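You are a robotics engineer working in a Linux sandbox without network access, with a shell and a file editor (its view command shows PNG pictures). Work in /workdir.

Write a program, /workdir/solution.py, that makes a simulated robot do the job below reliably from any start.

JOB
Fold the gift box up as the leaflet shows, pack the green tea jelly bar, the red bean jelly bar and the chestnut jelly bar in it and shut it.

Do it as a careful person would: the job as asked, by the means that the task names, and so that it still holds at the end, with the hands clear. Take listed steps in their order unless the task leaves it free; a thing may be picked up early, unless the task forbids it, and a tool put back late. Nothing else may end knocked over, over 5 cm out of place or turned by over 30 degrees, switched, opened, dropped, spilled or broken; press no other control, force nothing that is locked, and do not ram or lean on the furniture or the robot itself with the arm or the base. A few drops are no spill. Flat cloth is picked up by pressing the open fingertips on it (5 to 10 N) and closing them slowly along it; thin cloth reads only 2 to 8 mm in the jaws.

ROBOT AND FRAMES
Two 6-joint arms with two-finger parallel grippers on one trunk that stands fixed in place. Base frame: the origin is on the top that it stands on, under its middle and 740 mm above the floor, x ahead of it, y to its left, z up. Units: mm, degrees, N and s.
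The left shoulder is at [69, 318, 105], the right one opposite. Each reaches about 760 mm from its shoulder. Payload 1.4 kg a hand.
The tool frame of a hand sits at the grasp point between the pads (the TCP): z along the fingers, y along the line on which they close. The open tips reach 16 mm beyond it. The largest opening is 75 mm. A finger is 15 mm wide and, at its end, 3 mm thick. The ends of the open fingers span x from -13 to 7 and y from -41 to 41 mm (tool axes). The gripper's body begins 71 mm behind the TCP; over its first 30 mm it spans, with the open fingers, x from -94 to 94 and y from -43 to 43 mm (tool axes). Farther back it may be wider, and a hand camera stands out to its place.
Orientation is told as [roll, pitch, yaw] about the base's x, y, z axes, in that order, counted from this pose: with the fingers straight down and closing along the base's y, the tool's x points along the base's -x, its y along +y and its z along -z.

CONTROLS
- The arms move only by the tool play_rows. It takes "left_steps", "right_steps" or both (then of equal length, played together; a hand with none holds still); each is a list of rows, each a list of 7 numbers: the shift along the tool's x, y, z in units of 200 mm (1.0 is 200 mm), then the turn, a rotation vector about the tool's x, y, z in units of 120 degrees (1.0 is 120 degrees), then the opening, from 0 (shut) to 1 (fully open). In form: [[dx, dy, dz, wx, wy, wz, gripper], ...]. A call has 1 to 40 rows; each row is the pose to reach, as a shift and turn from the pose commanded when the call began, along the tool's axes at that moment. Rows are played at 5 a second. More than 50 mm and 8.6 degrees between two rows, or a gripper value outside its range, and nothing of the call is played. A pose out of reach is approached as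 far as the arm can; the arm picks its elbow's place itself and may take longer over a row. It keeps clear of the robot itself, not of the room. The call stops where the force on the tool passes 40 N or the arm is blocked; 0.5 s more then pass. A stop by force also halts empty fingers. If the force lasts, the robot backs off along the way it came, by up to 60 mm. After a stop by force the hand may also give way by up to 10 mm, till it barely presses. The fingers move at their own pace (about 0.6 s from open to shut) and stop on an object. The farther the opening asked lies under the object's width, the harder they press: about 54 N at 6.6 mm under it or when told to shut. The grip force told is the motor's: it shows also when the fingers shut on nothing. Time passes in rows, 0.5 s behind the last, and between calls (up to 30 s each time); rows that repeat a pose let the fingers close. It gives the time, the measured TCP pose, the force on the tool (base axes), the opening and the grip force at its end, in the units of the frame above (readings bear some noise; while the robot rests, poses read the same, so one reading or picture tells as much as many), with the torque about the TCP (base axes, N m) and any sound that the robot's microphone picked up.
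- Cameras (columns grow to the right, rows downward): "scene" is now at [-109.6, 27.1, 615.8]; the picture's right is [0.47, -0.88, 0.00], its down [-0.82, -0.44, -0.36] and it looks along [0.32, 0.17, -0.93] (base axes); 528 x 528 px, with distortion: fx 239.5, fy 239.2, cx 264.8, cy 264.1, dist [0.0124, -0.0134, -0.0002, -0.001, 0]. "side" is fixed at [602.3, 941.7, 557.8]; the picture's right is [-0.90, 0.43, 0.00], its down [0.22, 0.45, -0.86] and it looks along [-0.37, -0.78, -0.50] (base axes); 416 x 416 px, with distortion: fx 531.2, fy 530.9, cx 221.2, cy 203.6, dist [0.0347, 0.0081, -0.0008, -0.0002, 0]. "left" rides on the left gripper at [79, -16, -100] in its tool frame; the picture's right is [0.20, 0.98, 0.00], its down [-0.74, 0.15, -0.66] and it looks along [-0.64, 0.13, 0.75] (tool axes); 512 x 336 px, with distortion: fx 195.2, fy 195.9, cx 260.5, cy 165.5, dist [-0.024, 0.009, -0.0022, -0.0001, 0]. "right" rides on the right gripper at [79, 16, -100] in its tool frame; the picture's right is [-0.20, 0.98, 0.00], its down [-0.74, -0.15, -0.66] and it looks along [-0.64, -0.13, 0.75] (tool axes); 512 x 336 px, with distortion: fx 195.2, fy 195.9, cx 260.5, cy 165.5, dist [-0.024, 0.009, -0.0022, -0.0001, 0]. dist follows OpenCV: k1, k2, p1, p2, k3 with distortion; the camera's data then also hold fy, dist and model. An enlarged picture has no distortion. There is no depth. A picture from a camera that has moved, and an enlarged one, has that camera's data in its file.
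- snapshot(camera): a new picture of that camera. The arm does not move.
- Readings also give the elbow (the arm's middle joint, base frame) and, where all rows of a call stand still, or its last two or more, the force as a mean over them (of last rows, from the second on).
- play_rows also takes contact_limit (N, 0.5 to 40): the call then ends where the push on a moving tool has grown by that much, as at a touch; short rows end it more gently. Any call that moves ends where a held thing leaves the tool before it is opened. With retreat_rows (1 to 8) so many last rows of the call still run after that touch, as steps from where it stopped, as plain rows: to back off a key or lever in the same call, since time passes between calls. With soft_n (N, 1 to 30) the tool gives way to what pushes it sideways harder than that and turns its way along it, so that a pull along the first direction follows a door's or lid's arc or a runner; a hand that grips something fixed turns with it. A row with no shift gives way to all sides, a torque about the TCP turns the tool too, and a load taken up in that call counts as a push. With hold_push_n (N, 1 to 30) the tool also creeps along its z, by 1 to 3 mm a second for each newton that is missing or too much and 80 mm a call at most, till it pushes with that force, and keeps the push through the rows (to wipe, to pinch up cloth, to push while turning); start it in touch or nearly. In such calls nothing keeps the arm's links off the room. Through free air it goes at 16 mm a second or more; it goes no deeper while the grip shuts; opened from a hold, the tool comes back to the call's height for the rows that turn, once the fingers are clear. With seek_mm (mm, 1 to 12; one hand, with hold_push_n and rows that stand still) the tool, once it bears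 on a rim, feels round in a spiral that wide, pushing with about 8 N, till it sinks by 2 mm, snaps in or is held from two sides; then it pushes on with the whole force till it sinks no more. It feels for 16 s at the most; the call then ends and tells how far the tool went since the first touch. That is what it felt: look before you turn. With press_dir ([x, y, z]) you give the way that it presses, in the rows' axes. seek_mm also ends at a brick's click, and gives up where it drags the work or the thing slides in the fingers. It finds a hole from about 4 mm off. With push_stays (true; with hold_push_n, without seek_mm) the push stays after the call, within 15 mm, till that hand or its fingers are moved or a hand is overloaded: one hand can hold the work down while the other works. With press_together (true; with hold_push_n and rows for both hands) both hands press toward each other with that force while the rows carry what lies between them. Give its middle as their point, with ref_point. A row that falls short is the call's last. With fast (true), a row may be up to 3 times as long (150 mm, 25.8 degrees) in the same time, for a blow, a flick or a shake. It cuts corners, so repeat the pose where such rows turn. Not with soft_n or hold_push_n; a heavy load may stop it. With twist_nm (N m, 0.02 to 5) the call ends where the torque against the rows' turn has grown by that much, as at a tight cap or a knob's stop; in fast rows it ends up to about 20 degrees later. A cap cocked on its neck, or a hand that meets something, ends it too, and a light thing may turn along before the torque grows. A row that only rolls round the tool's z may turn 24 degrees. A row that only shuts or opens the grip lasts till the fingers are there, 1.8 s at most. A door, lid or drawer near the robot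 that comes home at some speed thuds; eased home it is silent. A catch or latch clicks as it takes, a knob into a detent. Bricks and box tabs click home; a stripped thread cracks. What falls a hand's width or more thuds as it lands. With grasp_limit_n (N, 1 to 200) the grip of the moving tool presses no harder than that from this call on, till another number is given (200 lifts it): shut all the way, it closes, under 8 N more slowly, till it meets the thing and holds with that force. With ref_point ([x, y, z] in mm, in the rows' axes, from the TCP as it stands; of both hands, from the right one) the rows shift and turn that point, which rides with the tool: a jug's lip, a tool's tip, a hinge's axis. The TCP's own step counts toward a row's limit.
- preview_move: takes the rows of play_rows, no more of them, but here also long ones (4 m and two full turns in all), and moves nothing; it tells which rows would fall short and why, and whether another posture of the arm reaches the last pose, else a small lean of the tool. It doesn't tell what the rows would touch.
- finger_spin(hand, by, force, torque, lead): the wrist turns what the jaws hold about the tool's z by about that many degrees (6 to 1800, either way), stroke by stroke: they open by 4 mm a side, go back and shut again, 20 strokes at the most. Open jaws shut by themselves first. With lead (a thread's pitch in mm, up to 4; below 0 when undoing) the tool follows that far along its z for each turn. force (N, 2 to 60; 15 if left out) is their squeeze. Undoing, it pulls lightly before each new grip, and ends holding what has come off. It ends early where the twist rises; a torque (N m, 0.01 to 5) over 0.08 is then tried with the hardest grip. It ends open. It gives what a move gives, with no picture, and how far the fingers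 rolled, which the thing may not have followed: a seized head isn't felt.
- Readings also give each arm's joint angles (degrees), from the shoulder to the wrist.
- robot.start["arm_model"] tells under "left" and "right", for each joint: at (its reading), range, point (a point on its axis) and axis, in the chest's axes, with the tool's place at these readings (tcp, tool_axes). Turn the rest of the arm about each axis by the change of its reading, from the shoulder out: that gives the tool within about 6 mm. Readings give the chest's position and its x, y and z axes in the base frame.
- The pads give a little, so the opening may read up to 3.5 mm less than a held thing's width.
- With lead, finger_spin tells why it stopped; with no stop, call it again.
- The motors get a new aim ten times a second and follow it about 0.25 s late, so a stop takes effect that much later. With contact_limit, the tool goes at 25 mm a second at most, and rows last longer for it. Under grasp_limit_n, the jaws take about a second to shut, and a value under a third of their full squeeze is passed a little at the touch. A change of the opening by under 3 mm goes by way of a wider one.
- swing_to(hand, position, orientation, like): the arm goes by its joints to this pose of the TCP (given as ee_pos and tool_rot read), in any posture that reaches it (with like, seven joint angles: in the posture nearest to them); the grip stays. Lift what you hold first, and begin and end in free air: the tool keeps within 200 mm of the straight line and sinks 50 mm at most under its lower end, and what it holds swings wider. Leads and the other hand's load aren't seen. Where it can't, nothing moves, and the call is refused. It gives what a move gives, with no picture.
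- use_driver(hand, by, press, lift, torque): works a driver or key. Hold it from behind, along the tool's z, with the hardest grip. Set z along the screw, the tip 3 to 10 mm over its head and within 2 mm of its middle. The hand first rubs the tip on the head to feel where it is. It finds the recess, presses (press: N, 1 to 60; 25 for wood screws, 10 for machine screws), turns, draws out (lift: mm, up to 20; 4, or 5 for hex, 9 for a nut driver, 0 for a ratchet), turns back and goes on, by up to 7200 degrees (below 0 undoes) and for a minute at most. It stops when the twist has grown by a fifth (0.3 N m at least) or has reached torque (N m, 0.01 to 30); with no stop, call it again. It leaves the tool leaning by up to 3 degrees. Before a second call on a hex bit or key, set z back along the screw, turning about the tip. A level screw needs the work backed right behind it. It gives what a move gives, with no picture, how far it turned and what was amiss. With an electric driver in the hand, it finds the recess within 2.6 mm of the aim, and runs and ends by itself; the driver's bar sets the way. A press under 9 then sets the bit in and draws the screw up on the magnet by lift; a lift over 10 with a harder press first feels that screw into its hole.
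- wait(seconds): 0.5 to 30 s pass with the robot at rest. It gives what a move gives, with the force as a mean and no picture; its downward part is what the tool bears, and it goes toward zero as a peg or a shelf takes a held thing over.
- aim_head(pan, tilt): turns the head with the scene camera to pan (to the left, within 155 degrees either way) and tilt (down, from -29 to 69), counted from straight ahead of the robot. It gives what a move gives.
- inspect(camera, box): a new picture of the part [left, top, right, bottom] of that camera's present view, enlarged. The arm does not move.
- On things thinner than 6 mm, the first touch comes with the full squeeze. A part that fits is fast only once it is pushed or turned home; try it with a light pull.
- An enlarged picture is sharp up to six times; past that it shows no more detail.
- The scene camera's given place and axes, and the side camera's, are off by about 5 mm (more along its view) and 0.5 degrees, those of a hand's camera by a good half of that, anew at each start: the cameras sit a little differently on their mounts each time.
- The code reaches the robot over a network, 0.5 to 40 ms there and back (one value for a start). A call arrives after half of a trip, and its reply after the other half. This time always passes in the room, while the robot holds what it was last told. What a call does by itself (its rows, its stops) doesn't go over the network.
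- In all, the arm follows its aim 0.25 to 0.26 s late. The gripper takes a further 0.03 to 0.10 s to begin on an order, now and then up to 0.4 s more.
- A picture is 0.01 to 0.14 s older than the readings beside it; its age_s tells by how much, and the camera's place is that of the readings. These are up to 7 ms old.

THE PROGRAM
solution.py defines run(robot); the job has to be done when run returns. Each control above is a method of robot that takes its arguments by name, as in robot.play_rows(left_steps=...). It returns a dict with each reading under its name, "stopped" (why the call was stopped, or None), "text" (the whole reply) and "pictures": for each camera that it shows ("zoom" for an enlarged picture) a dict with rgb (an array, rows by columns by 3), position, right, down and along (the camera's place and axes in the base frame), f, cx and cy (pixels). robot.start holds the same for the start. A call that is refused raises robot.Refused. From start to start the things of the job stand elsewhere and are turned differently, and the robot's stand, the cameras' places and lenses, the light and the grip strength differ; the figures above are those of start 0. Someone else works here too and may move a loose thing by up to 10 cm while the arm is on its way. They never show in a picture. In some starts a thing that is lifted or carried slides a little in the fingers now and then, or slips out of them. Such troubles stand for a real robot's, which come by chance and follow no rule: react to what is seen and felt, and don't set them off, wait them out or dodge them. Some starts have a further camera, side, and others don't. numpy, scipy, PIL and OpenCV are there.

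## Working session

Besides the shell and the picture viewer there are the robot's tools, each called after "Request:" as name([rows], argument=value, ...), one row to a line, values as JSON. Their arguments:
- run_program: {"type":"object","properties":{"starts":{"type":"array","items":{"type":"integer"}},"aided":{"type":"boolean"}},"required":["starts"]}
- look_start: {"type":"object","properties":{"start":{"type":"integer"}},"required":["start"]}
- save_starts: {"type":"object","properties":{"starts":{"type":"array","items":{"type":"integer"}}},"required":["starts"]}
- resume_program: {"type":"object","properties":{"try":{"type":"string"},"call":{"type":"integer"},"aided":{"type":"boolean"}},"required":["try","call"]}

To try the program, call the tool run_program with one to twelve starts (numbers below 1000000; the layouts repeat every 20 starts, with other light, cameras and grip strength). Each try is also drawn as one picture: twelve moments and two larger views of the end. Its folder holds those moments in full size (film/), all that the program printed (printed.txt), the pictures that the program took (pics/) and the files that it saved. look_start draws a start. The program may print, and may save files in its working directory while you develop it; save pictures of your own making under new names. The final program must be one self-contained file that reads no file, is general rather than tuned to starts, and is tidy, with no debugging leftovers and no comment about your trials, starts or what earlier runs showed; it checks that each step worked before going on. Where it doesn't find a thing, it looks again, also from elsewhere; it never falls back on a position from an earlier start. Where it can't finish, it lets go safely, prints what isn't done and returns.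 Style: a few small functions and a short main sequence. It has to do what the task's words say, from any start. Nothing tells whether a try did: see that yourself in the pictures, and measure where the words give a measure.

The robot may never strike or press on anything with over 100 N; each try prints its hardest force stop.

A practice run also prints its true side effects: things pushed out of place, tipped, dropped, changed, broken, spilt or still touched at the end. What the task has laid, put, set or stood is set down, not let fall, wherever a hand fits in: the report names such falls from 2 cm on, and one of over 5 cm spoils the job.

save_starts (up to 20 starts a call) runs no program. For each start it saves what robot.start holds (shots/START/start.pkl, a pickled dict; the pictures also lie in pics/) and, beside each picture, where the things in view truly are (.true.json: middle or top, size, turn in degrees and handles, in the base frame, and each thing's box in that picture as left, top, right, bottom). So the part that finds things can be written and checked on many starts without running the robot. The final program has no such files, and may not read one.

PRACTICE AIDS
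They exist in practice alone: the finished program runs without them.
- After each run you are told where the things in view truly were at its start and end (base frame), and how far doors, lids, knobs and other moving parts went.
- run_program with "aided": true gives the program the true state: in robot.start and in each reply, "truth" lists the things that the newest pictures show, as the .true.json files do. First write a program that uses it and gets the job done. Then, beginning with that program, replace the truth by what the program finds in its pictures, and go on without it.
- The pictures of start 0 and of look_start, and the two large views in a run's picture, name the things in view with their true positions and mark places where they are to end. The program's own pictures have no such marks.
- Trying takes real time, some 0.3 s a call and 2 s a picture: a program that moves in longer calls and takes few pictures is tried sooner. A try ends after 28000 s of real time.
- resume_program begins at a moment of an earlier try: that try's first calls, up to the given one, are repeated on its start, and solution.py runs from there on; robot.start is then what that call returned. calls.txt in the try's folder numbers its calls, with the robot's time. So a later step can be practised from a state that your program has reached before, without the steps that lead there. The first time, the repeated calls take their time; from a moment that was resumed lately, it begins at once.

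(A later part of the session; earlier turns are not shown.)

```bash
cd /workdir; cat src/b_card.py src/c_job.py
```

```text
# ---------------------------------------------------------------- the card and how it is seen

def card_panels():
    """For each panel of the flat card: its parent, a point on its crease, the crease's axis, its outline."""
    def both(half):
        return half + [(x, -y) for x, y in reversed(half)]

    panels = {
        'floor': (None, (0, 0), (0, 0), both([(56, 95.5), (-56, 95.5)])),
        'front': ('floor', (-56, 0), (0, 1), both([(-56, 93), (-107.5, 93), (-107.5, 10.5), (-100, 7.5), (-97, 1)])),
        'back': ('floor', (56, 0), (0, -1), both([(56, 93), (107.5, 93)])),
        'lid': ('back', (107.5, 0), (0, -1), both([(107.5, 88), (216, 88)])),
        'tuck': ('lid', (216, 0), (0, -1), both([(216, 83), (241, 83), (252, 80), (260, 72), (263, 61)])),
    }
    ear = [(58, 93), (58, 141), (62, 144.5), (90.5, 144.5), (104, 120), (106, 93)]
    wing = [(109.5, 88), (110.5, 94), (114, 101), (121, 109), (131, 117), (143, 124.5), (155, 131), (196, 131), (212, 88)]
    for hand, side in SIDE.items():
        for name, parent, outline in (
                ('front ear', 'front', [(-x, y) for x, y in ear]), ('back ear', 'back', ear), ('wing', 'lid', wing),
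                ('side', 'floor', [(56.5, 95.5), (56.5, 147), (-56.5, 147), (-56.5, 95.5)]),
                ('rim', f'{hand} side', [(54, 147), (53.7, 152), (-53.7, 152), (-54, 147)]),
                ('lining', f'{hand} rim', [(53.7, 152), (51, 202), (-51, 202), (-53.7, 152)])):
            outline = [(x, side * y) for x, y in outline]
            panels[f'{hand} {name}'] = parent, (0, outline[0][1]), (side, 0), outline
    return panels


def card_tables():
    """A map of the flat card (two pixels to the mm) and points along its panels' outlines."""
    chart, samples = np.full((1200, 1200), 255, np.uint8), []
    for index, (*_, outline) in enumerate(PANELS.values()):
        corners = np.array(outline, float)
        cv2.fillPoly(chart, [np.int32(corners * 2 + 600)], index)
        for a, b in zip(corners, np.roll(corners, -1, axis=0)):
            count = int(np.linalg.norm(b - a) / 4)
            samples += [(index, *a + (b - a) * (k + 0.5) / count, 1, *unit(b - a), 0) for k in range(count)]
    samples = np.array(samples)
    return chart, samples[:, 0].astype(int), samples[:, 1:4], samples[:, 4:]


PANELS = card_panels()
CHART, EDGE_PANEL, EDGE_POINT, EDGE_DIRECTION = card_tables()


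def fold(angles):
    """Turn and shift of every panel of the card folded by these angles."""
    placed = {None: (np.eye(3), np.zeros(3))}
    creases = turn([vec(*axis, 0) * angles.get(name, 0) for name, (_, _, axis, _) in PANELS.items()])
    for (name, (parent, point, _, _)), crease in zip(PANELS.items(), creases):
        (axes, shift), point = placed[parent], vec(*point, 1)
        placed[name] = axes @ crease, shift + axes @ (point - crease @ point)
    return [np.array([placed[name][k] for name in PANELS]) for k in (0, 1)]


def first_panel(eye, points, turns, shifts):
    """The first panel on the line of sight through each point, or -1."""
    eyes = np.einsum('kji,kj->ki', turns, eye - shifts)[:, None]
    rays = np.einsum('kji,nj->kni', turns, points - eye)
    depth = (1 - eyes[..., 2]) / (rays[..., 2] + 1e-9)
    spot = np.clip((eyes + depth[..., None] * rays) * 2 + 600.5, 0, 1199).astype(int)
    hit = (CHART[spot[..., 1], spot[..., 0]] == np.arange(len(turns))[:, None]) & (depth > 0)
    return np.where(hit.any(axis=0), np.where(hit, depth, np.inf).argmin(axis=0), -1)


def edges_in_sight(eye, angles):
    """The edges that show from the eye: panel, flat point, flat point just outside, whether it is an outline."""
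    turns, shifts = fold(angles)
    axes = turns[EDGE_PANEL]
    points = np.einsum('nij,nj->ni', axes, EDGE_POINT) + shifts[EDGE_PANEL]
    across = unit(np.cross(points - eye, np.einsum('nij,nj->ni', axes, EDGE_DIRECTION)))
    one, two = (first_panel(eye, points + gap * across, turns, shifts) for gap in (2.5, -2.5))
    beyond = np.where(one == EDGE_PANEL, two, one)
    across = np.einsum('nji,nj->ni', axes, across * np.where(one == EDGE_PANEL, -1, 1)[:, None])
    facing = turns[:, :, 2] * np.sign(((eye - shifts) * turns[:, :, 2]).sum(axis=1))[:, None]
    bent = (facing[EDGE_PANEL] * facing[beyond]).sum(axis=1) < 0.8
    steep = unit(eye - points)[:, 2] > 0.38
    seen = ((one == EDGE_PANEL) != (two == EDGE_PANEL)) & ((beyond < 0) | bent) & steep
    flat = EDGE_POINT + np.sign(across) * vec(0, 0, 1) * (beyond < 0)[:, None]
    return EDGE_PANEL[seen], flat[seen], (flat + across)[seen], beyond[seen] < 0


class View:
    """A picture with its camera; tone holds how card-like (not wood-like) and how bright each pixel is."""

    def __init__(self, picture, shading=1):
        self.picture, self.rgb = picture, picture['rgb']
        self.eye = np.array(picture['position'], float)
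        self.axes = Rotation.from_matrix(np.array([picture[k] for k in ('right', 'down', 'along')]).T).as_matrix()
        red, green, blue = cv2.split(np.log(self.rgb.astype(np.float32) + 12))
        pale, bright = (green + blue) / 2 - red, (red + green + blue) / 3
        dark = cv2.erode(cv2.GaussianBlur(bright, (0, 0), 1), np.ones((3, 3))) < np.percentile(bright, 85) - 0.9
        pale[dark] = np.percentile(pale[~dark], 90)
        self.tone = cv2.merge([pale, shading * bright])

    def correct(self, change, pivot, shift):
        self.eye, self.axes = pivot + change @ (self.eye - pivot) + shift, change @ self.axes
        return self

    def pixels(self, points):
        local = (points - self.eye) @ self.axes
        x, y = (local[..., k] / np.maximum(local[..., 2], 0.45 * np.linalg.norm(local, axis=-1)) for k in (0, 1))
        k1, k2, p1, p2, k3 = self.picture.get('dist', [0] * 5)
        r = x * x + y * y
        scale = 1 + r * (k1 + r * (k2 + r * k3))
        x, y = x * scale + 2 * p1 * x * y + p2 * (r + 2 * x * x), y * scale + 2 * p2 * x * y + p1 * (r + 2 * y * y)
        f = self.picture['f']
        return np.stack([f * x + self.picture['cx'], self.picture.get('fy', f) * y + self.picture['cy']], axis=-1)

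    def inside(self, pixels):
        return ((pixels > 4) & (pixels < vec(*self.rgb.shape[1::-1]) - 5)).all(axis=-1)


def sample(image, pixels):
    return cv2.remap(image, pixels.astype(np.float32), None, cv2.INTER_LINEAR, borderMode=cv2.BORDER_REPLICATE)


def edge_strength(change, outline):
    """How much a change of tone across an edge, from inside to outside, looks like the card's (0 to 1)."""
    power = (np.maximum(-change[..., 0], 0) * outline / 0.06) ** 2 + (change[..., 1] / 0.3) ** 2
    return power / (1 + power)


class CardFit:
    """The card's model laid on a view.

    Its state is a turn about the pivot, a shift, and the angles of the loose creases.
    """

    def __init__(self, view, frame, angles, pivot, spread, loose=None):
        self.view, self.frame, self.pivot, self.given, self.loose = view, frame, pivot, angles, loose or {}
        self.spread = vec(*spread, *self.loose.values())
        self.state = np.zeros(len(self.spread))
        self.information, self.quality = None, 0

    def angles(self, state):
        return {**self.given, **{name: self.given.get(name, 0) + change for name, change in zip(self.loose, state[6:])}}

    def to_world(self, points, states):
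        points = points @ self.frame.axes.T + self.frame.origin - self.pivot
        return points @ np.swapaxes(turn(states[..., :3]), -1, -2) + self.pivot + states[..., None, 3:6]

    def edges(self, state):
        eye = self.pivot + (self.view.eye - self.pivot - state[3:6]) @ turn(state[:3])
        return edges_in_sight((eye - self.frame.origin) @ self.frame.axes, self.angles(state))

    def project(self, panels, flat, state, poses=None):
        turns, shifts = fold(self.angles(state))
        points = np.einsum('nij,nj->ni', turns[panels], flat) + shifts[panels]
        return self.view.pixels(self.to_world(points, state if poses is None else poses))

    def scores(self, tone, gap, state, poses, every=1):
        """The summed edge strength with the card in each of these poses."""
        panels, flat, outer, outline = (part[::every] for part in self.edges(state))
        normal = gap * unit(self.project(panels, outer, state) - self.project(panels, flat, state))
        pixels = self.project(panels, flat, state, poses)
        strength = edge_strength(sample(tone, pixels + normal) - sample(tone, pixels - normal), outline)
        return (strength * self.view.inside(pixels)).sum(axis=-1)

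    def search(self, count):
        """Find the pose roughly, among random ones and then among ever nearer neighbours of the best."""
        random, tone = np.random.default_rng(0), cv2.GaussianBlur(self.view.tone, (0, 0), 2.5)
        poses = self.state[:6] + random.normal(size=(count, 6)) * self.spread[:6] * 0.8
        for shrink in 0.3 * 0.65 ** np.arange(7):
            scores = np.concatenate([self.scores(tone, 3.5, self.state, part, 2)
                                     for part in np.array_split(poses, len(poses) // 2000 + 1)])
            best = poses[np.argsort(-scores)[:20]]
            scatter = np.minimum(self.spread[:6], vec(8, 8, 8, 25, 25, 25)) * shrink
            poses = np.vstack([best, best[random.integers(20, size=300)] + random.normal(size=(300, 6)) * scatter])
        self.state[:6] = best[0]
        return self

    def refine(self):
        """Pull the model's edges onto the strongest edges near them."""
        tone = cv2.GaussianBlur(self.view.tone, (0, 0), 0.7)
        for reach in (6, 5, 4, 3, 3, 2.5):
            panels, flat, outer, outline = self.edges(self.state)
            pixels = self.project(panels, flat, self.state)
            normal = unit(self.project(panels, outer, self.state) - pixels)
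            steps = np.arange(-reach - 2, reach + 2.1, 0.25)
            profile = sample(tone, pixels[:, None] + steps[:, None] * normal[:, None])
            slope = gaussian_filter1d(profile, 3, axis=1, order=1)[:, 8:-8]
            strength = edge_strength(14 * slope, outline[:, None])
            peak, inside = strength.argmax(axis=1), self.view.inside(pixels)
            found = strength.max(axis=1) * inside * (peak > 0) * (peak < strength.shape[1] - 1)
            target = pixels + steps[8 + peak, None] * normal

            def miss(state):
                return ((self.project(panels, flat, state) - target) * normal).sum(axis=1)

            before = miss(self.state)
            jacobian = np.stack([(miss(self.state + nudge / 100) - before) * 100 for nudge in np.eye(len(self.state))], 1)
            for _ in range(3):
                error = miss(self.state)
                weight = found / (1 + (5 * error / reach) ** 2)
                self.information = jacobian.T @ (weight[:, None] * jacobian) + np.diag(self.spread ** -2)
                pull = jacobian.T @ (weight * error) + self.state / self.spread ** 2
                self.state = self.state - np.linalg.solve(self.information, pull)
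        self.quality = ((found > 0.15) & (np.abs(error) < 1.5)).sum() / max(inside.sum(), 60)
        return self

    def found_frame(self):
        origin, ahead = self.to_world(vec((0, 0, 0), (1, 0, 0)), self.state)
        return Frame(*origin[:2], np.degrees(np.arctan2(*(ahead - origin)[1::-1])))


# ---------------------------------------------------------------- the work place

class Bench(Rig):
    """The robot with what it knows about the box and the table."""

    def __init__(self, robot):
        super().__init__(robot)
        self.box, self.angles, self.edge = Frame(190, 0, 180), dict.fromkeys(PANELS, 0), None
        self.levelling = np.eye(3), np.zeros(3), np.zeros(3)
        self.call('aim_head', pan=0, tilt=69)
        self.overview = self.call('snapshot', camera='scene')['pictures']['scene']

    def way(self, hand, *place, **pose):
        return self.box.way(hand, place, **pose)

    def zoom(self, middle, half):
        """An enlarged picture from the head of the square of that half width around a point."""
        whole = View(self.overview)
        size = half * self.overview['f'] / ((middle - whole.eye) @ whole.axes[:, 2])
        spot = np.clip(whole.pixels(middle), size, vec(*whole.rgb.shape[1::-1]) - size)
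        reply = self.call('inspect', camera='scene', box=[int(v) for v in (*spot - size, *spot + size)])
        return View(reply['pictures']['zoom']).correct(*self.levelling)

    def hand_picture(self, hand):
        return self.call('snapshot', camera=hand)['pictures'][hand], self.read_pose(hand)

    def look(self, **loose):
        """Measure the box's place and the named creases (each with its doubt), searching wider if need be."""
        loose = {name.replace('_', ' '): doubt for name, doubt in loose.items()}
        for half, doubt, count in ((270, (5, 10, 10), 2000), (400, (18, 65, 65), 30000)):
            view = self.zoom(self.box.origin + vec(0, 0, 30), half)
            fit = CardFit(view, self.box, self.angles, self.box.origin, (0.01, 0.01, *doubt, 0.01), loose)
            if fit.search(count).refine().quality > 0.55:
                self.box, self.angles = fit.found_frame(), fit.angles(fit.state)
                return
        raise Trouble('the box is not to be seen')

    def aside(self, *hands):
        """Take free hands up and out to their own sides."""
        self.move({hand: [self.ways[hand].moved((0, 0, max(0, 85 - self.ways[hand].point[2]))),
                          Frame(0, 0, 0).way(hand, (290, 270, 110), lean=(0, 15), camera=150)] for hand in hands})


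def find_card(bench):
    """Find the flat card and the table's front edge, and level the head camera's view on the card."""
    bench.move({hand: [Frame(0, 0, 0).way(hand, (350, 330, 105), camera=180)] for hand in HANDS})
    for half in (430, 520):
        view = bench.zoom(bench.box.origin, half)
        fit = CardFit(view, bench.box, {}, bench.box.origin, (0.01, 0.01, 24, 60, 150, 0.01)).search(60000)
        rough = fit.found_frame()
        fit = CardFit(bench.zoom(rough.at(LEFT, 50, 0, 0), 270), rough, {}, rough.origin, (0.7, 0.7, 3, 8, 8, 7))
        if fit.search(2000).refine().quality > 0.6:
            break
    else:
        raise Trouble('the flat card is not to be seen')
    bench.box = fit.found_frame()
    middle = rough.origin + fit.state[3:6]
    bench.levelling = bench.box.axes @ (turn(fit.state[:3]) @ rough.axes).T, middle, bench.box.origin - middle
    xs, ys = np.meshgrid(np.arange(200.0, 480), np.arange(-200.0, 200, 5))
    bright = sample(view.tone, view.correct(*bench.levelling).pixels(np.dstack([xs, ys, 0 * xs])))[..., 1]
    bench.edge = np.median(xs[0, gaussian_filter1d(bright, 2, axis=1, order=1).argmin(axis=1)])


def hand_view(arm, picture, pose):
    """A picture from a hand's camera, with the camera put where it truly is."""
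    view, (tcp, axes, _), (true_tcp, true_axes, _) = View(picture, shading=0), pose, arm.forward(arm.true_joints(*pose))
    view.correct(turn(axes @ arm.mount[:3]), view.eye, axes @ arm.mount[3:])
    return view.correct(true_axes @ axes.T, tcp, true_tcp - tcp)


def error_effect(arm, pose, eye):
    """The true TCP, and how the arm's 15 errors turn and shift its camera about it."""
    tcp, axes, jacobian = arm.forward(arm.true_joints(*pose))
    effect = np.zeros((6, 15))
    effect[:3, :6], effect[3:, :6], effect[3:, 6:9] = jacobian[3:], np.radians(jacobian[:3]), np.eye(3)
    effect[:3, 9:12], effect[3:, 9:12], effect[3:, 12:] = axes, np.radians(np.cross(axes.T, tcp - eye)).T, axes
    return tcp, effect


def fit_errors(arm, card, sights):
    """Give the arm the errors that best explain where the card shows; returns how many pictures agree."""
    errors, prior = np.zeros(15), np.diag(vec(*[0.8] * 3, *[4] * 3, *[18] * 3, *[0.4] * 3, *[3.5] * 3) ** -2)
    for turn_doubt, shift_doubt, count in ((5, 14, 5000), (2.5, 7, 1500), (1, 3, 500)):
        terms, doubt = [], np.repeat([turn_doubt, shift_doubt], 3)
        for picture, pose in sights:
            view = hand_view(arm, picture, pose)
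            tcp, effect = error_effect(arm, pose, view.eye)
            fit = CardFit(view, card, {}, tcp, doubt).search(count).refine()
            seen = np.linalg.inv(fit.information - np.diag(0.99 / doubt ** 2))
            weight = np.linalg.inv(seen + np.diag(vec(0.2, 0.2, 0.2, 0.7, 0.7, 0.7) ** 2))
            if fit.quality > 0.55:
                terms.append((effect, effect @ errors - seen @ fit.information @ fit.state, weight))
        trust = np.ones(len(terms))
        for _ in range(8 if terms else 0):
            errors = np.linalg.solve(prior + sum(t * e.T @ w @ e for t, (e, _, w) in zip(trust, terms)),
                                     sum(t * e.T @ w @ x for t, (e, x, w) in zip(trust, terms)))
            trust = 1 / (1 + vec(*[(x - e @ errors) @ w @ (x - e @ errors) for e, x, w in terms]) / 15)
        arm.offsets, arm.shift, arm.mount = np.split(errors, [6, 9])
    return (trust > 0.35).sum()


def calibrate(bench, hand):
    """Look at the flat card from several poses and work out the arm's errors."""
    over, sights = Frame(230, np.clip(0.6 * bench.box.y, -55, 55), 0), []
    for *place, lean, camera in ((10, 100, 80, (10, 45), 180), (-20, 40, 80, (10, 25), 180),
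                                 (0, 70, 120, (-30, 45), 180), (10, -20, 80, (-35, 0), 140),
                                 (60, -20, 120, (-35, 45), 35), (10, 80, 85, (-30, 25), 35),
                                 (10, 40, 80, (10, 0), 35), (10, 80, 90, (0, 20), 100)):
        bench.go(hand, over.way(hand, place, lean, camera), rest=2)
        sights.append(bench.hand_picture(hand))
    bench.aside(hand)
    agreeing = fit_errors(bench.arms[hand], bench.box, sights)
    bench.ways[hand] = bench.where(hand)
    if agreeing < 4:
        raise Trouble(f'the {hand} camera does not see the card where the head does')
```

```bash
cd /workdir; cat src/e_bars.py src/f_lid.py src/g_run.py dev.py mk.sh viz.py; ls runs | tail -20; ls runs/063_start10 runs/063_start10/pics
```

```text
# ---------------------------------------------------------------- the jelly bars

BARS = {'green tea': -45, 'red bean': 0, 'chestnut': 45}


def find_bar(view, name, near, reach):
    return None


def bar_ways(arm, bar):
    """The grip on a bar that leaves the arm most room, its wrist leaning to the camera's side if it can."""
    def worth(choice):
        way, lean, shift = choice
        return min(arm.room(way), arm.room(way.moved((0, 0, 70))), 12) + lean / 6 - shift / 3

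    return max(((Frame(bar.x, bar.y, bar.yaw + flip).way(LEFT, (shift, 0, 9), (-lean, 0), 180, 56), lean, shift)
                for flip in (0, 180) for lean in (24, 16, 8, 0, -8) for shift in (0, 12)), key=worth)


def swing(bench, hand, goal):
    """Waypoints along which the joints turn evenly to the goal."""
    arm, start = bench.arms[hand], bench.joints(hand)
    poses = [arm.forward(joints) for joints in np.linspace(start, arm.posture(goal), 6)[1:]]
    return [Way(tcp + axes @ FINGERTIP, axes, goal.width) for tcp, axes, _ in poses]


def survey(bench):
    """Stretch the left arm out of the head's line of sight and look over the tray's side of the table."""
    bench.go(LEFT, *swing(bench, LEFT, Frame(0, 0, 0).way(LEFT, (550, 320, 100), lean=(-20, 0), camera=180, width=56)))
    return bench.zoom(vec(170, 440, 20), 270)


def pick_bar(bench, name, bar):
    """Look at the bar from above it and take it gently; returns how far from its middle it is held."""
    way, _, shift = bar_ways(bench.arms[LEFT], bar)
    bench.go(LEFT, *swing(bench, LEFT, way.moved((0, 0, 70))), rest=2)
    bar = find_bar(hand_view(bench.arms[LEFT], *bench.hand_picture(LEFT)), name, bar, 40)
    way, _, shift = bar_ways(bench.arms[LEFT], bar)
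    bench.go(LEFT, way.moved((0, 0, 30)), way, step=15, rest=1)
    bench.go(LEFT, way.opened(0), step=75, rest=7, grasp_limit_n=5)
    if not 22 < bench.width(LEFT) < 34:
        raise Trouble(f'the {name} bar is not in the fingers')
    bench.carrying = True
    bench.go(LEFT, way.opened(0).moved((0, 0, 75)), step=20)
    return shift


def lay_bar(bench, y, shift):
    """Carry the bar round the lid and lay it in the box, with the wrist leaning away from the lid."""
    way = bench.way(LEFT, 4 + shift, y, 6, lean=(-27, 0), camera=180)
    wide = Frame(0, 0, 0).way(LEFT, (285, 260, 105), lean=(-8, 0), camera=180)
    near = bench.way(LEFT, -25, 165, 105, lean=(-20, 0), camera=180)
    over = way.moved(bench.box.along(LEFT, -22, 0, 90))
    bench.go(LEFT, *swing(bench, LEFT, wide), near, over, step=30)
    bench.go(LEFT, way.moved(bench.box.along(LEFT, -4, 0, 35)), way, step=10, rest=2)
    bench.carrying = False
    bench.go(LEFT, way.opened(38), step=75, rest=3, grasp_limit_n=200)
    bench.go(LEFT, way.opened(38).drawn(30), over.opened(38), near.opened(38), wide.opened(56))


def pack(bench, name):
    bar = find_bar(survey(bench), name, Frame(170, 440, 0), 270)
    lay_bar(bench, BARS[name], pick_bar(bench, name, bar))
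    bench.look(lid=5)


# ---------------------------------------------------------------- the lid

def on_lid(tilt, along, ahead):
    """X and z of a point so far along the lid and ahead of it, the lid tilted forward from upright."""
    c, s = cos_sin(tilt)
    return 57 - along * s - ahead * c, 52.5 + along * c - ahead * s


def lid_tilt(bench):
    return bench.angles['back'] + bench.angles['lid'] - 90


def wing_way(bench, hand, angle):
    """One finger sweeps the wing round; the jaws open so that the other gets behind the lid, then pinch."""
    (c, s), at = cos_sin(angle), ramp(angle, (-20, 20, 55, 85, 120, 150, 180))
    gap, push = at(8, 7, 6, 5, 4, 2, 1), at(0, 2.5, 3, 3, 3, 2, 0)
    x, z = on_lid(at(0, 10, 7, 2, -4, -2, 0), 36, 27 * s - gap * c)
    return bench.way(hand, x, 88 + 27 * c + gap * s, z, lean=(at(8, 5, 0, -3, -3, -2, 0), at(55, 55, 62, 70, 70, 70, 70)),
                     camera=at(180, 170, 130, 92, 90, 90, 90), width=at(0, 0, 0, 44, 44, 28, 0),
                     force=(-push * c, -push * s, 0), pad=-1)


def fold_wing(bench, hand):
    behind = wing_way(bench, hand, -20)
    bench.go(hand, behind.moved(bench.box.along(hand, 0, 60, 20)), behind)
    bench.go(hand, *[wing_way(bench, hand, a) for a in (0, 20, 40, 55, 70, 85, 100, 120, 135, 150)], step=14)
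    bench.go(hand, wing_way(bench, hand, 165), wing_way(bench, hand, 180), step=10, rest=5)
    back = [wing_way(bench, hand, a).moved() for a in (150, 120, 85)]
    bench.go(hand, *back, back[-1].drawn(70), step=20)
    bench.aside(hand)
    bench.angles[f'{hand} wing'] = 94
    bench.look(lid=8, **{f'{hand} wing': 20})


def lid_pose(bench, hand, tilt, along, ahead, y, pitch, lean, **more):
    x, z = on_lid(tilt, along, ahead)
    return bench.way(hand, x, y, z, lean=(0, lean), pitch=pitch, **more)


def fold_tuck(bench, hand):
    """Grip the tuck by its edge and bend it forward, leaning the lid back so that the wrist can follow."""
    def grip(tilt, angle, width=0):
        c, s = cos_sin(angle)
        return lid_pose(bench, hand, tilt, 109.5 + 28 * c, 28 * s, 15, tilt + angle, 38, width=width)

    way = grip(-2, 4, 56)
    bench.go(hand, way.drawn(70).moved(bench.box.along(hand, 0, 70, -25)), way.drawn(40), way)
    bench.go(hand, way.opened(0), rest=2)
    bench.go(hand, *[grip(*a) for a in ((-8, 30), (-18, 60), (-30, 90), (-42, 118), (-52, 137))], step=15, rest=10)
    bench.go(hand, *[grip(*a) for a in ((-40, 112), (-30, 90), (-21, 73))], step=20)
    bench.go(hand, grip(-21, 73, 34), rest=1)
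    bench.go(hand, grip(-21, 73, 34).drawn(50))
    bench.angles.update(tuck=73, lid=67 - bench.angles['back'])
    bench.look(lid=10, tuck=15)


def nest_way(bench, hand, tilt, angle, above=0, gap=0, push=3.5):
    """The near finger on the tuck, bent by the angle, and the far finger on the lid."""
    (c, s), pitch = cos_sin(angle), np.interp(tilt, (-25, 15, 75), (-8, -10, 36))
    along, ahead, (rise_c, rise_s) = 110.5 + 30 * c + 1.5 * s, 30 * s - 1.5 * c, cos_sin(pitch - tilt)
    x, z = -push * vec(*cos_sin(tilt + angle)) - 1.3 * (tilt > 10) * vec(*cos_sin(tilt))
    return lid_pose(bench, hand, tilt, along + (5 + above) * rise_c, ahead + (5 + above) * rise_s, 5, pitch, 45,
                    width=(ahead + 1.5) / rise_c + gap, pad=-1, force=(x, 0, z))


def shut_lid(bench, hand):
    """Lower the lid with its tuck held bent, while the other hand backs the box, and press it home."""
    holder, tilt = OTHER[hand], lid_tilt(bench)

    def backing(x, y, z, push=0):
        return bench.way(holder, x, y, z, lean=(6, 56), camera=182, force=(0, 0, -push))

    def far(tilt, width, pitch, push):
        return lid_pose(bench, hand, tilt, 76, -5, 5, pitch, 40, width=width, pad=1, force=(0, 0, -push))

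    above = nest_way(bench, hand, tilt, 73, 22, 25, 0)
    bench.go(hand, above.moved(bench.box.along(hand, -30, 30, 15)), above)
    bench.go(hand, *[nest_way(bench, hand, *a) for a in (
        (tilt, 73, 0, 22, 0.5), (tilt + 10, 84, 0, 18, 2), (tilt + 20, 98, 0, 12), (5, 110, 0, 6))], step=12)
    let_go(bench, holder)
    bench.move({hand: [nest_way(bench, hand, 12, 112)], holder: [
        bench.way(holder, 0, 190, 90, lean=(0, 35), camera=150), backing(85, 155, 50), backing(82, 30, 16), backing(68, 25, 12)]})
    bench.go(holder, backing(67, 25, 4), backing(67, 25, 2, 10), step=10, rest=1)
    bench.go(hand, *[nest_way(bench, hand, a, 114) for a in (28, 40, 50, 58, 66, 75)], step=12)
    way = bench.ways[hand]
    bench.ways[hand] = replace(way, point=way.point + SIDE[hand] * way.width * way.axes[:, 1], pad=SIDE[hand])
    bench.go(hand, far(76, 42, 15, 1.5), far(79, 62, 6, 2), far(85, 70, 4, 2), far(91, 70, 4, 4), step=10, rest=2)
    bench.call('wait', seconds=6)
    bench.move({hand: [bench.ways[hand].drawn(60)],
                holder: [backing(67, 25, 6), backing(82, 30, 16), backing(85, 155, 50)]}, step=20)
    bench.aside(*HANDS)
    bench.angles.update(tuck=86, lid=180 - bench.angles['back'])
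    bench.look(lid=12)


# ---------------------------------------------------------------- the job

def prepare(bench):
    find_card(bench)
    for hand in HANDS:
        calibrate(bench, hand)


def fold_all_ears(bench):
    hold(bench, RIGHT, work_place(bench, 70))
    fold_ears(bench, LEFT)
    let_go(bench, RIGHT)
    bench.aside(RIGHT)
    hold(bench, LEFT)
    fold_ears(bench, RIGHT)


def first_side(bench):
    right_back_wall(bench, RIGHT)
    print('snapped', roll_side_wall(bench, RIGHT))
    bench.aside(RIGHT)
    bench.look(front=5, back=5, lid=5, right_side=8)
    lock_side_wall(bench, RIGHT)
    let_go(bench, LEFT)
    bench.aside(*HANDS)
    bench.look(front=5, back=5, lid=5, right_side=8)


def second_side(bench):
    hold(bench, RIGHT, work_place(bench, 70))
    print('snapped', roll_side_wall(bench, LEFT))
    bench.aside(LEFT)
    bench.look(front=5, back=5, lid=5, left_side=8)
    lock_side_wall(bench, LEFT)
    let_go(bench, RIGHT)
    hold(bench, RIGHT, work_place(bench, 82, -40))
    let_go(bench, RIGHT)
    bench.aside(*HANDS)
    bench.look(front=5, back=5, lid=5, left_side=8)


def pack_all(bench):
    for name in BARS:
        pack(bench, name)


def wings(bench):
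    hold(bench, LEFT, work_place(bench, 76))
    fold_wing(bench, RIGHT)
    let_go(bench, LEFT)
    bench.aside(LEFT)
    hold(bench, RIGHT)
    fold_wing(bench, LEFT)


def tuck(bench):
    slide(bench, RIGHT, work_place(bench, 82, -40))
    bench.go(RIGHT, replace(bench.ways[RIGHT], force=vec(0, 0, -14)), step=10, rest=1)
    bench.look(lid=5)
    fold_tuck(bench, LEFT)


def shut(bench):
    shut_lid(bench, LEFT)


STEPS = [prepare, fold_front_wall, turn_round, fold_back_wall, fold_all_ears, first_side, second_side, pack_all, wings, tuck, shut]
"""dev wrapper: logs truth against vision, saves states and looks; resumes by clock"""
import sys,glob,pickle,os,time,traceback,shutil
import numpy as np
import sol
from sol import *
np.set_printoptions(precision=1,suppress=True,linewidth=200)
def name(n):
    n=n.replace('gift box ','')
    for a,b in (('outer wall','side'),('wall top','rim'),('inner wall','lining'),('lid wing','wing'),('tuck flap','tuck'),(' wall','')): n=n.replace(a,b)
    return n
def sh(n): return n.replace('left ','L').replace('right ','R').replace('front ear','fe').replace('back ear','be').replace('lining','lin')
class Dev(Bench):
    n=0; gauge=None; cheat=False; known=None; step=''; verbose=(); cams={}
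    def call(s,control,**kw):
        r=super().call(control,**kw); s.n+=1
        if r['stopped']: print(f'  !#{s.n}',r['stopped'][:90])
        for l in r['text'].splitlines():
            if 'heard' in l or 'out of reach' in l: print(f'  !#{s.n}',l[:230])
        if s.known is None: s.known={}
        s.fresh={name(t['name']):t for t in r.get('truth',[])} or getattr(s,'fresh',{}); s.known.update(s.fresh)
        return r
    def tbox(s):
        t=s.known.get('gift box')
        if not t: return None
        f=Frame(*t['centre'][:2],s.box.yaw+(t['yaw']+90-s.box.yaw+90)%180-90)
        if s.gauge is None: s.gauge=(s.box.x-f.x,s.box.y-f.y,0); print('gauge',np.array(s.gauge),'yaw',round(s.box.yaw-f.yaw,1),'edge',s.edge)
        return Frame(f.x+s.gauge[0],f.y+s.gauge[1],f.yaw)
    def tang(s): return {n:t['now'] for n,t in s.known.items() if 'now' in t}
    def zoom(s,*a):
        s.last=super().zoom(*a); return s.last
    def go(s,hand,*ways,**o):
        super().go(hand,*ways,**o); f=sys._getframe(1).f_code.co_name
        if f in s.verbose: s.rep(f'{f[:14]}:{sys._getframe(1).f_lineno}',hand)
    def peek(s,half=130,at=(0,0,30),cam='side',hand=LEFT):
        c=s.cams.get(cam)
        if c is None: c=s.call('snapshot',camera=cam)['pictures'][cam]
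        s.cams={**s.cams,cam:c}; v=View(c); P=s.box.at(hand,*at); k=half*c['f']/((P-v.eye)@v.axes[:,2]); u=np.clip(v.pixels(P),k,vec(*v.rgb.shape[1::-1])-k)
        s.call('inspect',camera=cam,box=[int(x) for x in (*u-k,*u+k)])
    def look(s,**loose):
        prior=s.box,dict(s.angles); t0=time.process_time()
        try: super().look(**loose); ok=''
        except Trouble as e:
            ok='FAILED'
            if not s.cheat: raise
        t=s.tbox(); A=s.tang()
        pickle.dump(dict(picture=s.last.picture,levelling=s.levelling,prior=prior,loose=loose,box=t,angles=A,fresh=list(s.fresh),step=s.step,tilt=s.known.get('gift box',{}).get('tilt')),open(f'look{s.n:03d}.pkl','wb'))
        ns=[n.replace('_',' ') for n in loose]
        print(f' #{s.n} look{ok} ({s.box.x:.0f},{s.box.y:.0f},{s.box.yaw:.0f})',f'err({s.box.x-t.x:.0f},{s.box.y-t.y:.0f},{s.box.yaw-t.yaw:.0f})' if t else '',*[f"{sh(n)}={s.angles.get(n,0):.0f}"+(f"/{A[n]:.0f}" if n in s.fresh else '') for n in ns if n in PANELS])
        if s.cheat and t: s.box=t; s.angles.update({n:a for n,a in A.items() if n in s.fresh})
    def rep(s,tag,*hands):
        t=s.tbox() if s.gauge else None; f=t or s.box; T=s.known.get('gift box',{})
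        def tip(h):
            w=s.where(h); p=w.point+w.axes[:,1]*s.ways[h].pad*s.width(h)/2
            return f"{h[0]}{(f.axes.T@(p-f.origin)*(1,SIDE[h],1)).round()} F{(f.axes.T@s.reading[h+'_force']*(1,SIDE[h],1)).round()}"+(f' w{s.width(h):.0f}' if s.width(h)>1 else '')
        print(f" #{s.n} {tag}",*map(tip,hands),f"box({t.x:.0f},{t.y:.0f},{t.yaw:.0f}|{T['tilt']})" if t else '',*[f"{sh(n)}={t['now']:.0f}" for n,t in sorted(s.fresh.items()) if abs(t.get('now',0))>2.5 and not('ear' in n and 86<t['now']<92)])
    def save(s,index):
        state={k:v for k,v in s.__dict__.items() if k not in('robot','last')}
        pickle.dump((index,state),open(f"st_{s.reading['clock']:.1f}.pkl",'wb'))
_fe=sol.fit_errors
def fe(arm,card,sights):
    n=_fe(arm,card,sights); print(' cal',arm.offsets,arm.shift,arm.mount[3:],n); pickle.dump((arm,card,sights),open(f'cal{int(arm.joint_points[0,1]>0)}.pkl','wb')); return n
sol.fit_errors=fe
_fb=sol.find_bar; B=[None]
def fb(view,name,near,reach):
    b=B[0]; T={n[:-10]:Frame(t['centre'][0]+b.gauge[0],t['centre'][1]+b.gauge[1],t['yaw']) for n,t in b.known.items() if 'jelly' in n}
    pickle.dump(dict(picture=view.picture,eye=view.eye,axes=view.axes,bars=T,z={n[:-10]:t['centre'][2] for n,t in b.known.items() if 'jelly' in n},name=name,near=near,reach=reach),open(f'bar{b.n:03d}.pkl','wb'))
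    f=_fb(view,name,near,reach); t=T.get(name)
    if f and t: print(f' #{b.n} {name} err({f.x-t.x:.0f},{f.y-t.y:.0f},{(f.yaw-t.yaw+90)%180-90:.0f})')
    return t if b.cheat and t else f
sol.find_bar=fb
def run(robot,stop=99,cheat=False,steps=None,source='*',first=None,verbose=()):
    steps=steps or sol.STEPS; index=0; shutil.copy('/workdir/sol.py','sol_used.py')
    if robot.start['clock']>0.5:
        c=robot.start['clock']; fs=[f for f in sorted(glob.glob(f'/workdir/runs/{source}/st_*.pkl')) if abs(float(f.split('st_')[-1][:-4])-c)<.15]
        index,state=pickle.load(open(fs[-1],'rb')); b=Dev.__new__(Dev); b.__dict__.update(state); b.robot=robot; print('from',fs[-1],len(fs))
        if first is not None: index=first
    else: b=Dev(robot)
    b.cheat=cheat; B[0]=b; b.verbose=verbose
    for i in range(index,min(stop,len(steps))):
        b.step=steps[i].__name__; b.save(i); print(f"== {i} {b.step} (call {b.n}, {b.reading['clock']:.0f} s)")
        try: steps[i](b)
        except (Trouble,robot.Refused) as e:
            print('TROUBLE',e,[f'{f.name}:{f.lineno}' for f in traceback.extract_tb(e.__traceback__)[1:4]]); b.rep('at',*HANDS); return
        if b.gauge is None: b.tbox()
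    b.save(i+1); print(f"== end (call {b.n}, {b.reading['clock']:.0f} s) clicks {b.clicks}")
#!/bin/sh
cd /workdir; cat src/*.py > sol.py
import numpy as np, json, cv2, sys, glob
from PIL import Image
def load(p):
    c=json.load(open(p.replace('.png','.json'))); c['rgb']=np.array(Image.open(p).convert('RGB')); return c
def project(c,P):
    P=np.asarray(P,float)-np.array(c['position'])
    x=P@np.array(c['right']); y=P@np.array(c['down']); z=P@np.array(c['along'])
    x=x/z;y=y/z
    if 'dist' in c:
        k1,k2,p1,p2,k3=c['dist']; r=x*x+y*y; k=1+k1*r+k2*r*r+k3*r**3
        x,y=x*k+2*p1*x*y+p2*(r+2*x*x),y*k+p1*(r+2*y*y)+2*p2*x*y
    return np.stack([c['f']*x+c['cx'],c.get('fy',c['f'])*y+c['cy']],-1)
def tile(paths,out,cols=3,h=528):
    ims=[np.array(Image.open(p).convert('RGB')) if isinstance(p,str) else p for p in paths]
    ims=[cv2.resize(i,(int(i.shape[1]*h/i.shape[0]),h),interpolation=cv2.INTER_AREA if i.shape[0]>h else cv2.INTER_CUBIC) for i in ims]
    for i,p in zip(ims,paths):
        if isinstance(p,str): cv2.putText(i,p.split('/')[-1][:-4],(4,16),0,0.5,(255,255,0),1)
    rows=[np.hstack(ims[i:i+cols]) for i in range(0,len(ims),cols)]
    W=max(r.shape[1] for r in rows)
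    Image.fromarray(np.vstack([np.pad(r,((0,0),(0,W-r.shape[1]),(0,0))) for r in rows])).save(out)
if __name__=='__main__':
    d=sorted(glob.glob('runs/*'))[-1] if sys.argv[1]=='last' else glob.glob('runs/'+sys.argv[1]+'*')[0]
    cols=int(sys.argv[2]); h=int(sys.argv[3])
    ps=[p for p in sorted(glob.glob(d+'/pics/*.png')) if '/000_' not in p]
    if len(sys.argv)>4: ps=eval('ps['+sys.argv[4]+']')
    print(d,len(ps)); tile(ps,'tmp/a.png',cols,h)
def overlay(c,polys,k=2,col=(255,0,255)):
    im=cv2.resize(c['rgb'],None,fx=k,fy=k,interpolation=cv2.INTER_CUBIC)
    for P in polys:
        Q=np.vstack([np.linspace(P[i],P[(i+1)%len(P)],6) for i in range(len(P))])
        if (((Q-c['position'])@np.array(c['along']))<10).any(): continue
        cv2.polylines(im,[np.int32((project(c,Q)*k+(k-1)/2)*16)],True,col,1,cv2.LINE_AA,4)
    return im
055_start0
056_start0
057_start0
058_start0
059_start0
060_start1
060_start11
060_start19
060_start2
060_start5
060_start9
061_start0
061_start16
061_start2
061_start9
062_start10
062_start16
062_start3
062_start7
063_start10
runs/063_start10:
calls.txt
film
film.png
look134.pkl
look141.pkl
pics
printed.txt
sol_used.py
solution.py
st_261.9.pkl
st_302.3.pkl

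runs/063_start10/pics:
143_zoom.json
143_zoom.png
153_side.json
153_side.png
154_zoom.json
154_zoom.png
156_zoom.json
156_zoom.png
159_zoom.json
159_zoom.png
162_zoom.json
162_zoom.png
163_zoom.json
163_zoom.png
170_zoom.json
170_zoom.png
```

```bash
cd /workdir; cat runs/063_start10/printed.txt; python3 viz.py 063 3 480 "2:5"
```

```text
from /workdir/runs/062_start10/st_261.9.pkl 1
== 5 first_side (call 116, 262 s)
 #121 roll_side_wall:809 r[  7. 191.   6.] F[-1. -1.  1.] box(266,3,0|8) front=90 Lside=7
 #123 roll_side_wall:811 r[-7. 80. 91.] F[ 0.  1. -1.] box(266,3,1|1) front=90 Rlin=12 Rrim=14 Rside=90
 #124 roll_side_wall:812 r[-8. 80. 17.] F[-0.  1.  4.] w16 box(266,3,1|0) front=90 Rlin=64 Rrim=99 Rside=89
 #127 roll_side_wall:814 r[-6. 93. 17.] F[-1.  0.  4.] w6 box(266,3,1|0) front=90 Rlin=106 Rrim=74 Rside=90
 #129 let_go:613 r[-6. 92. 15.] F[0. 0. 0.] w30 box(266,3,1|0) front=90 Rlin=85 Rrim=76 Rside=88
 #130 let_go:614 r[-41. 100.  76.] F[ 1. -0. -1.] w30 box(266,3,1|0) front=90 Rlin=56 Rrim=53 Rside=50
snapped True
 #134 lookFAILED (268,2,1) err(2,-1,0) front=90/90 back=76/88 lid=1/2 Rside=88
 #135 lock_side_wall:829 r[-10.  91.  63.] F[-1.  1. -1.] box(266,3,1|0) front=90 Rlin=56 Rrim=53 Rside=50
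 #136 lock_side_wall:830 r[-15.  92.  48.] F[ 1. -1. 14.] box(266,3,1|0) front=90 Rlin=64 Rrim=56 Rside=48
 #137 lock_side_wall:831 r[-10.  92.  82.] F[-0. -1.  0.] box(266,3,1|0) front=90 Rlin=56 Rrim=53 Rside=48
 #138 let_go:613 l[-56.  60.  21.] F[-1.  0.  0.] w30 box(266,2,1|0) front=86 Rlin=56 Rrim=53 Rside=48
 #139 let_go:614 l[-54.  93.  88.] F[-0. -1. -1.] w30 box(266,2,1|0) Rlin=56 Rrim=53 Rside=48
 #141 look (266,3,1) err(-0,1,-0) front=86 back=88 lid=2 Rside=90/48
== end (call 141, 302 s) clicks 0
runs/063_start10 3
```

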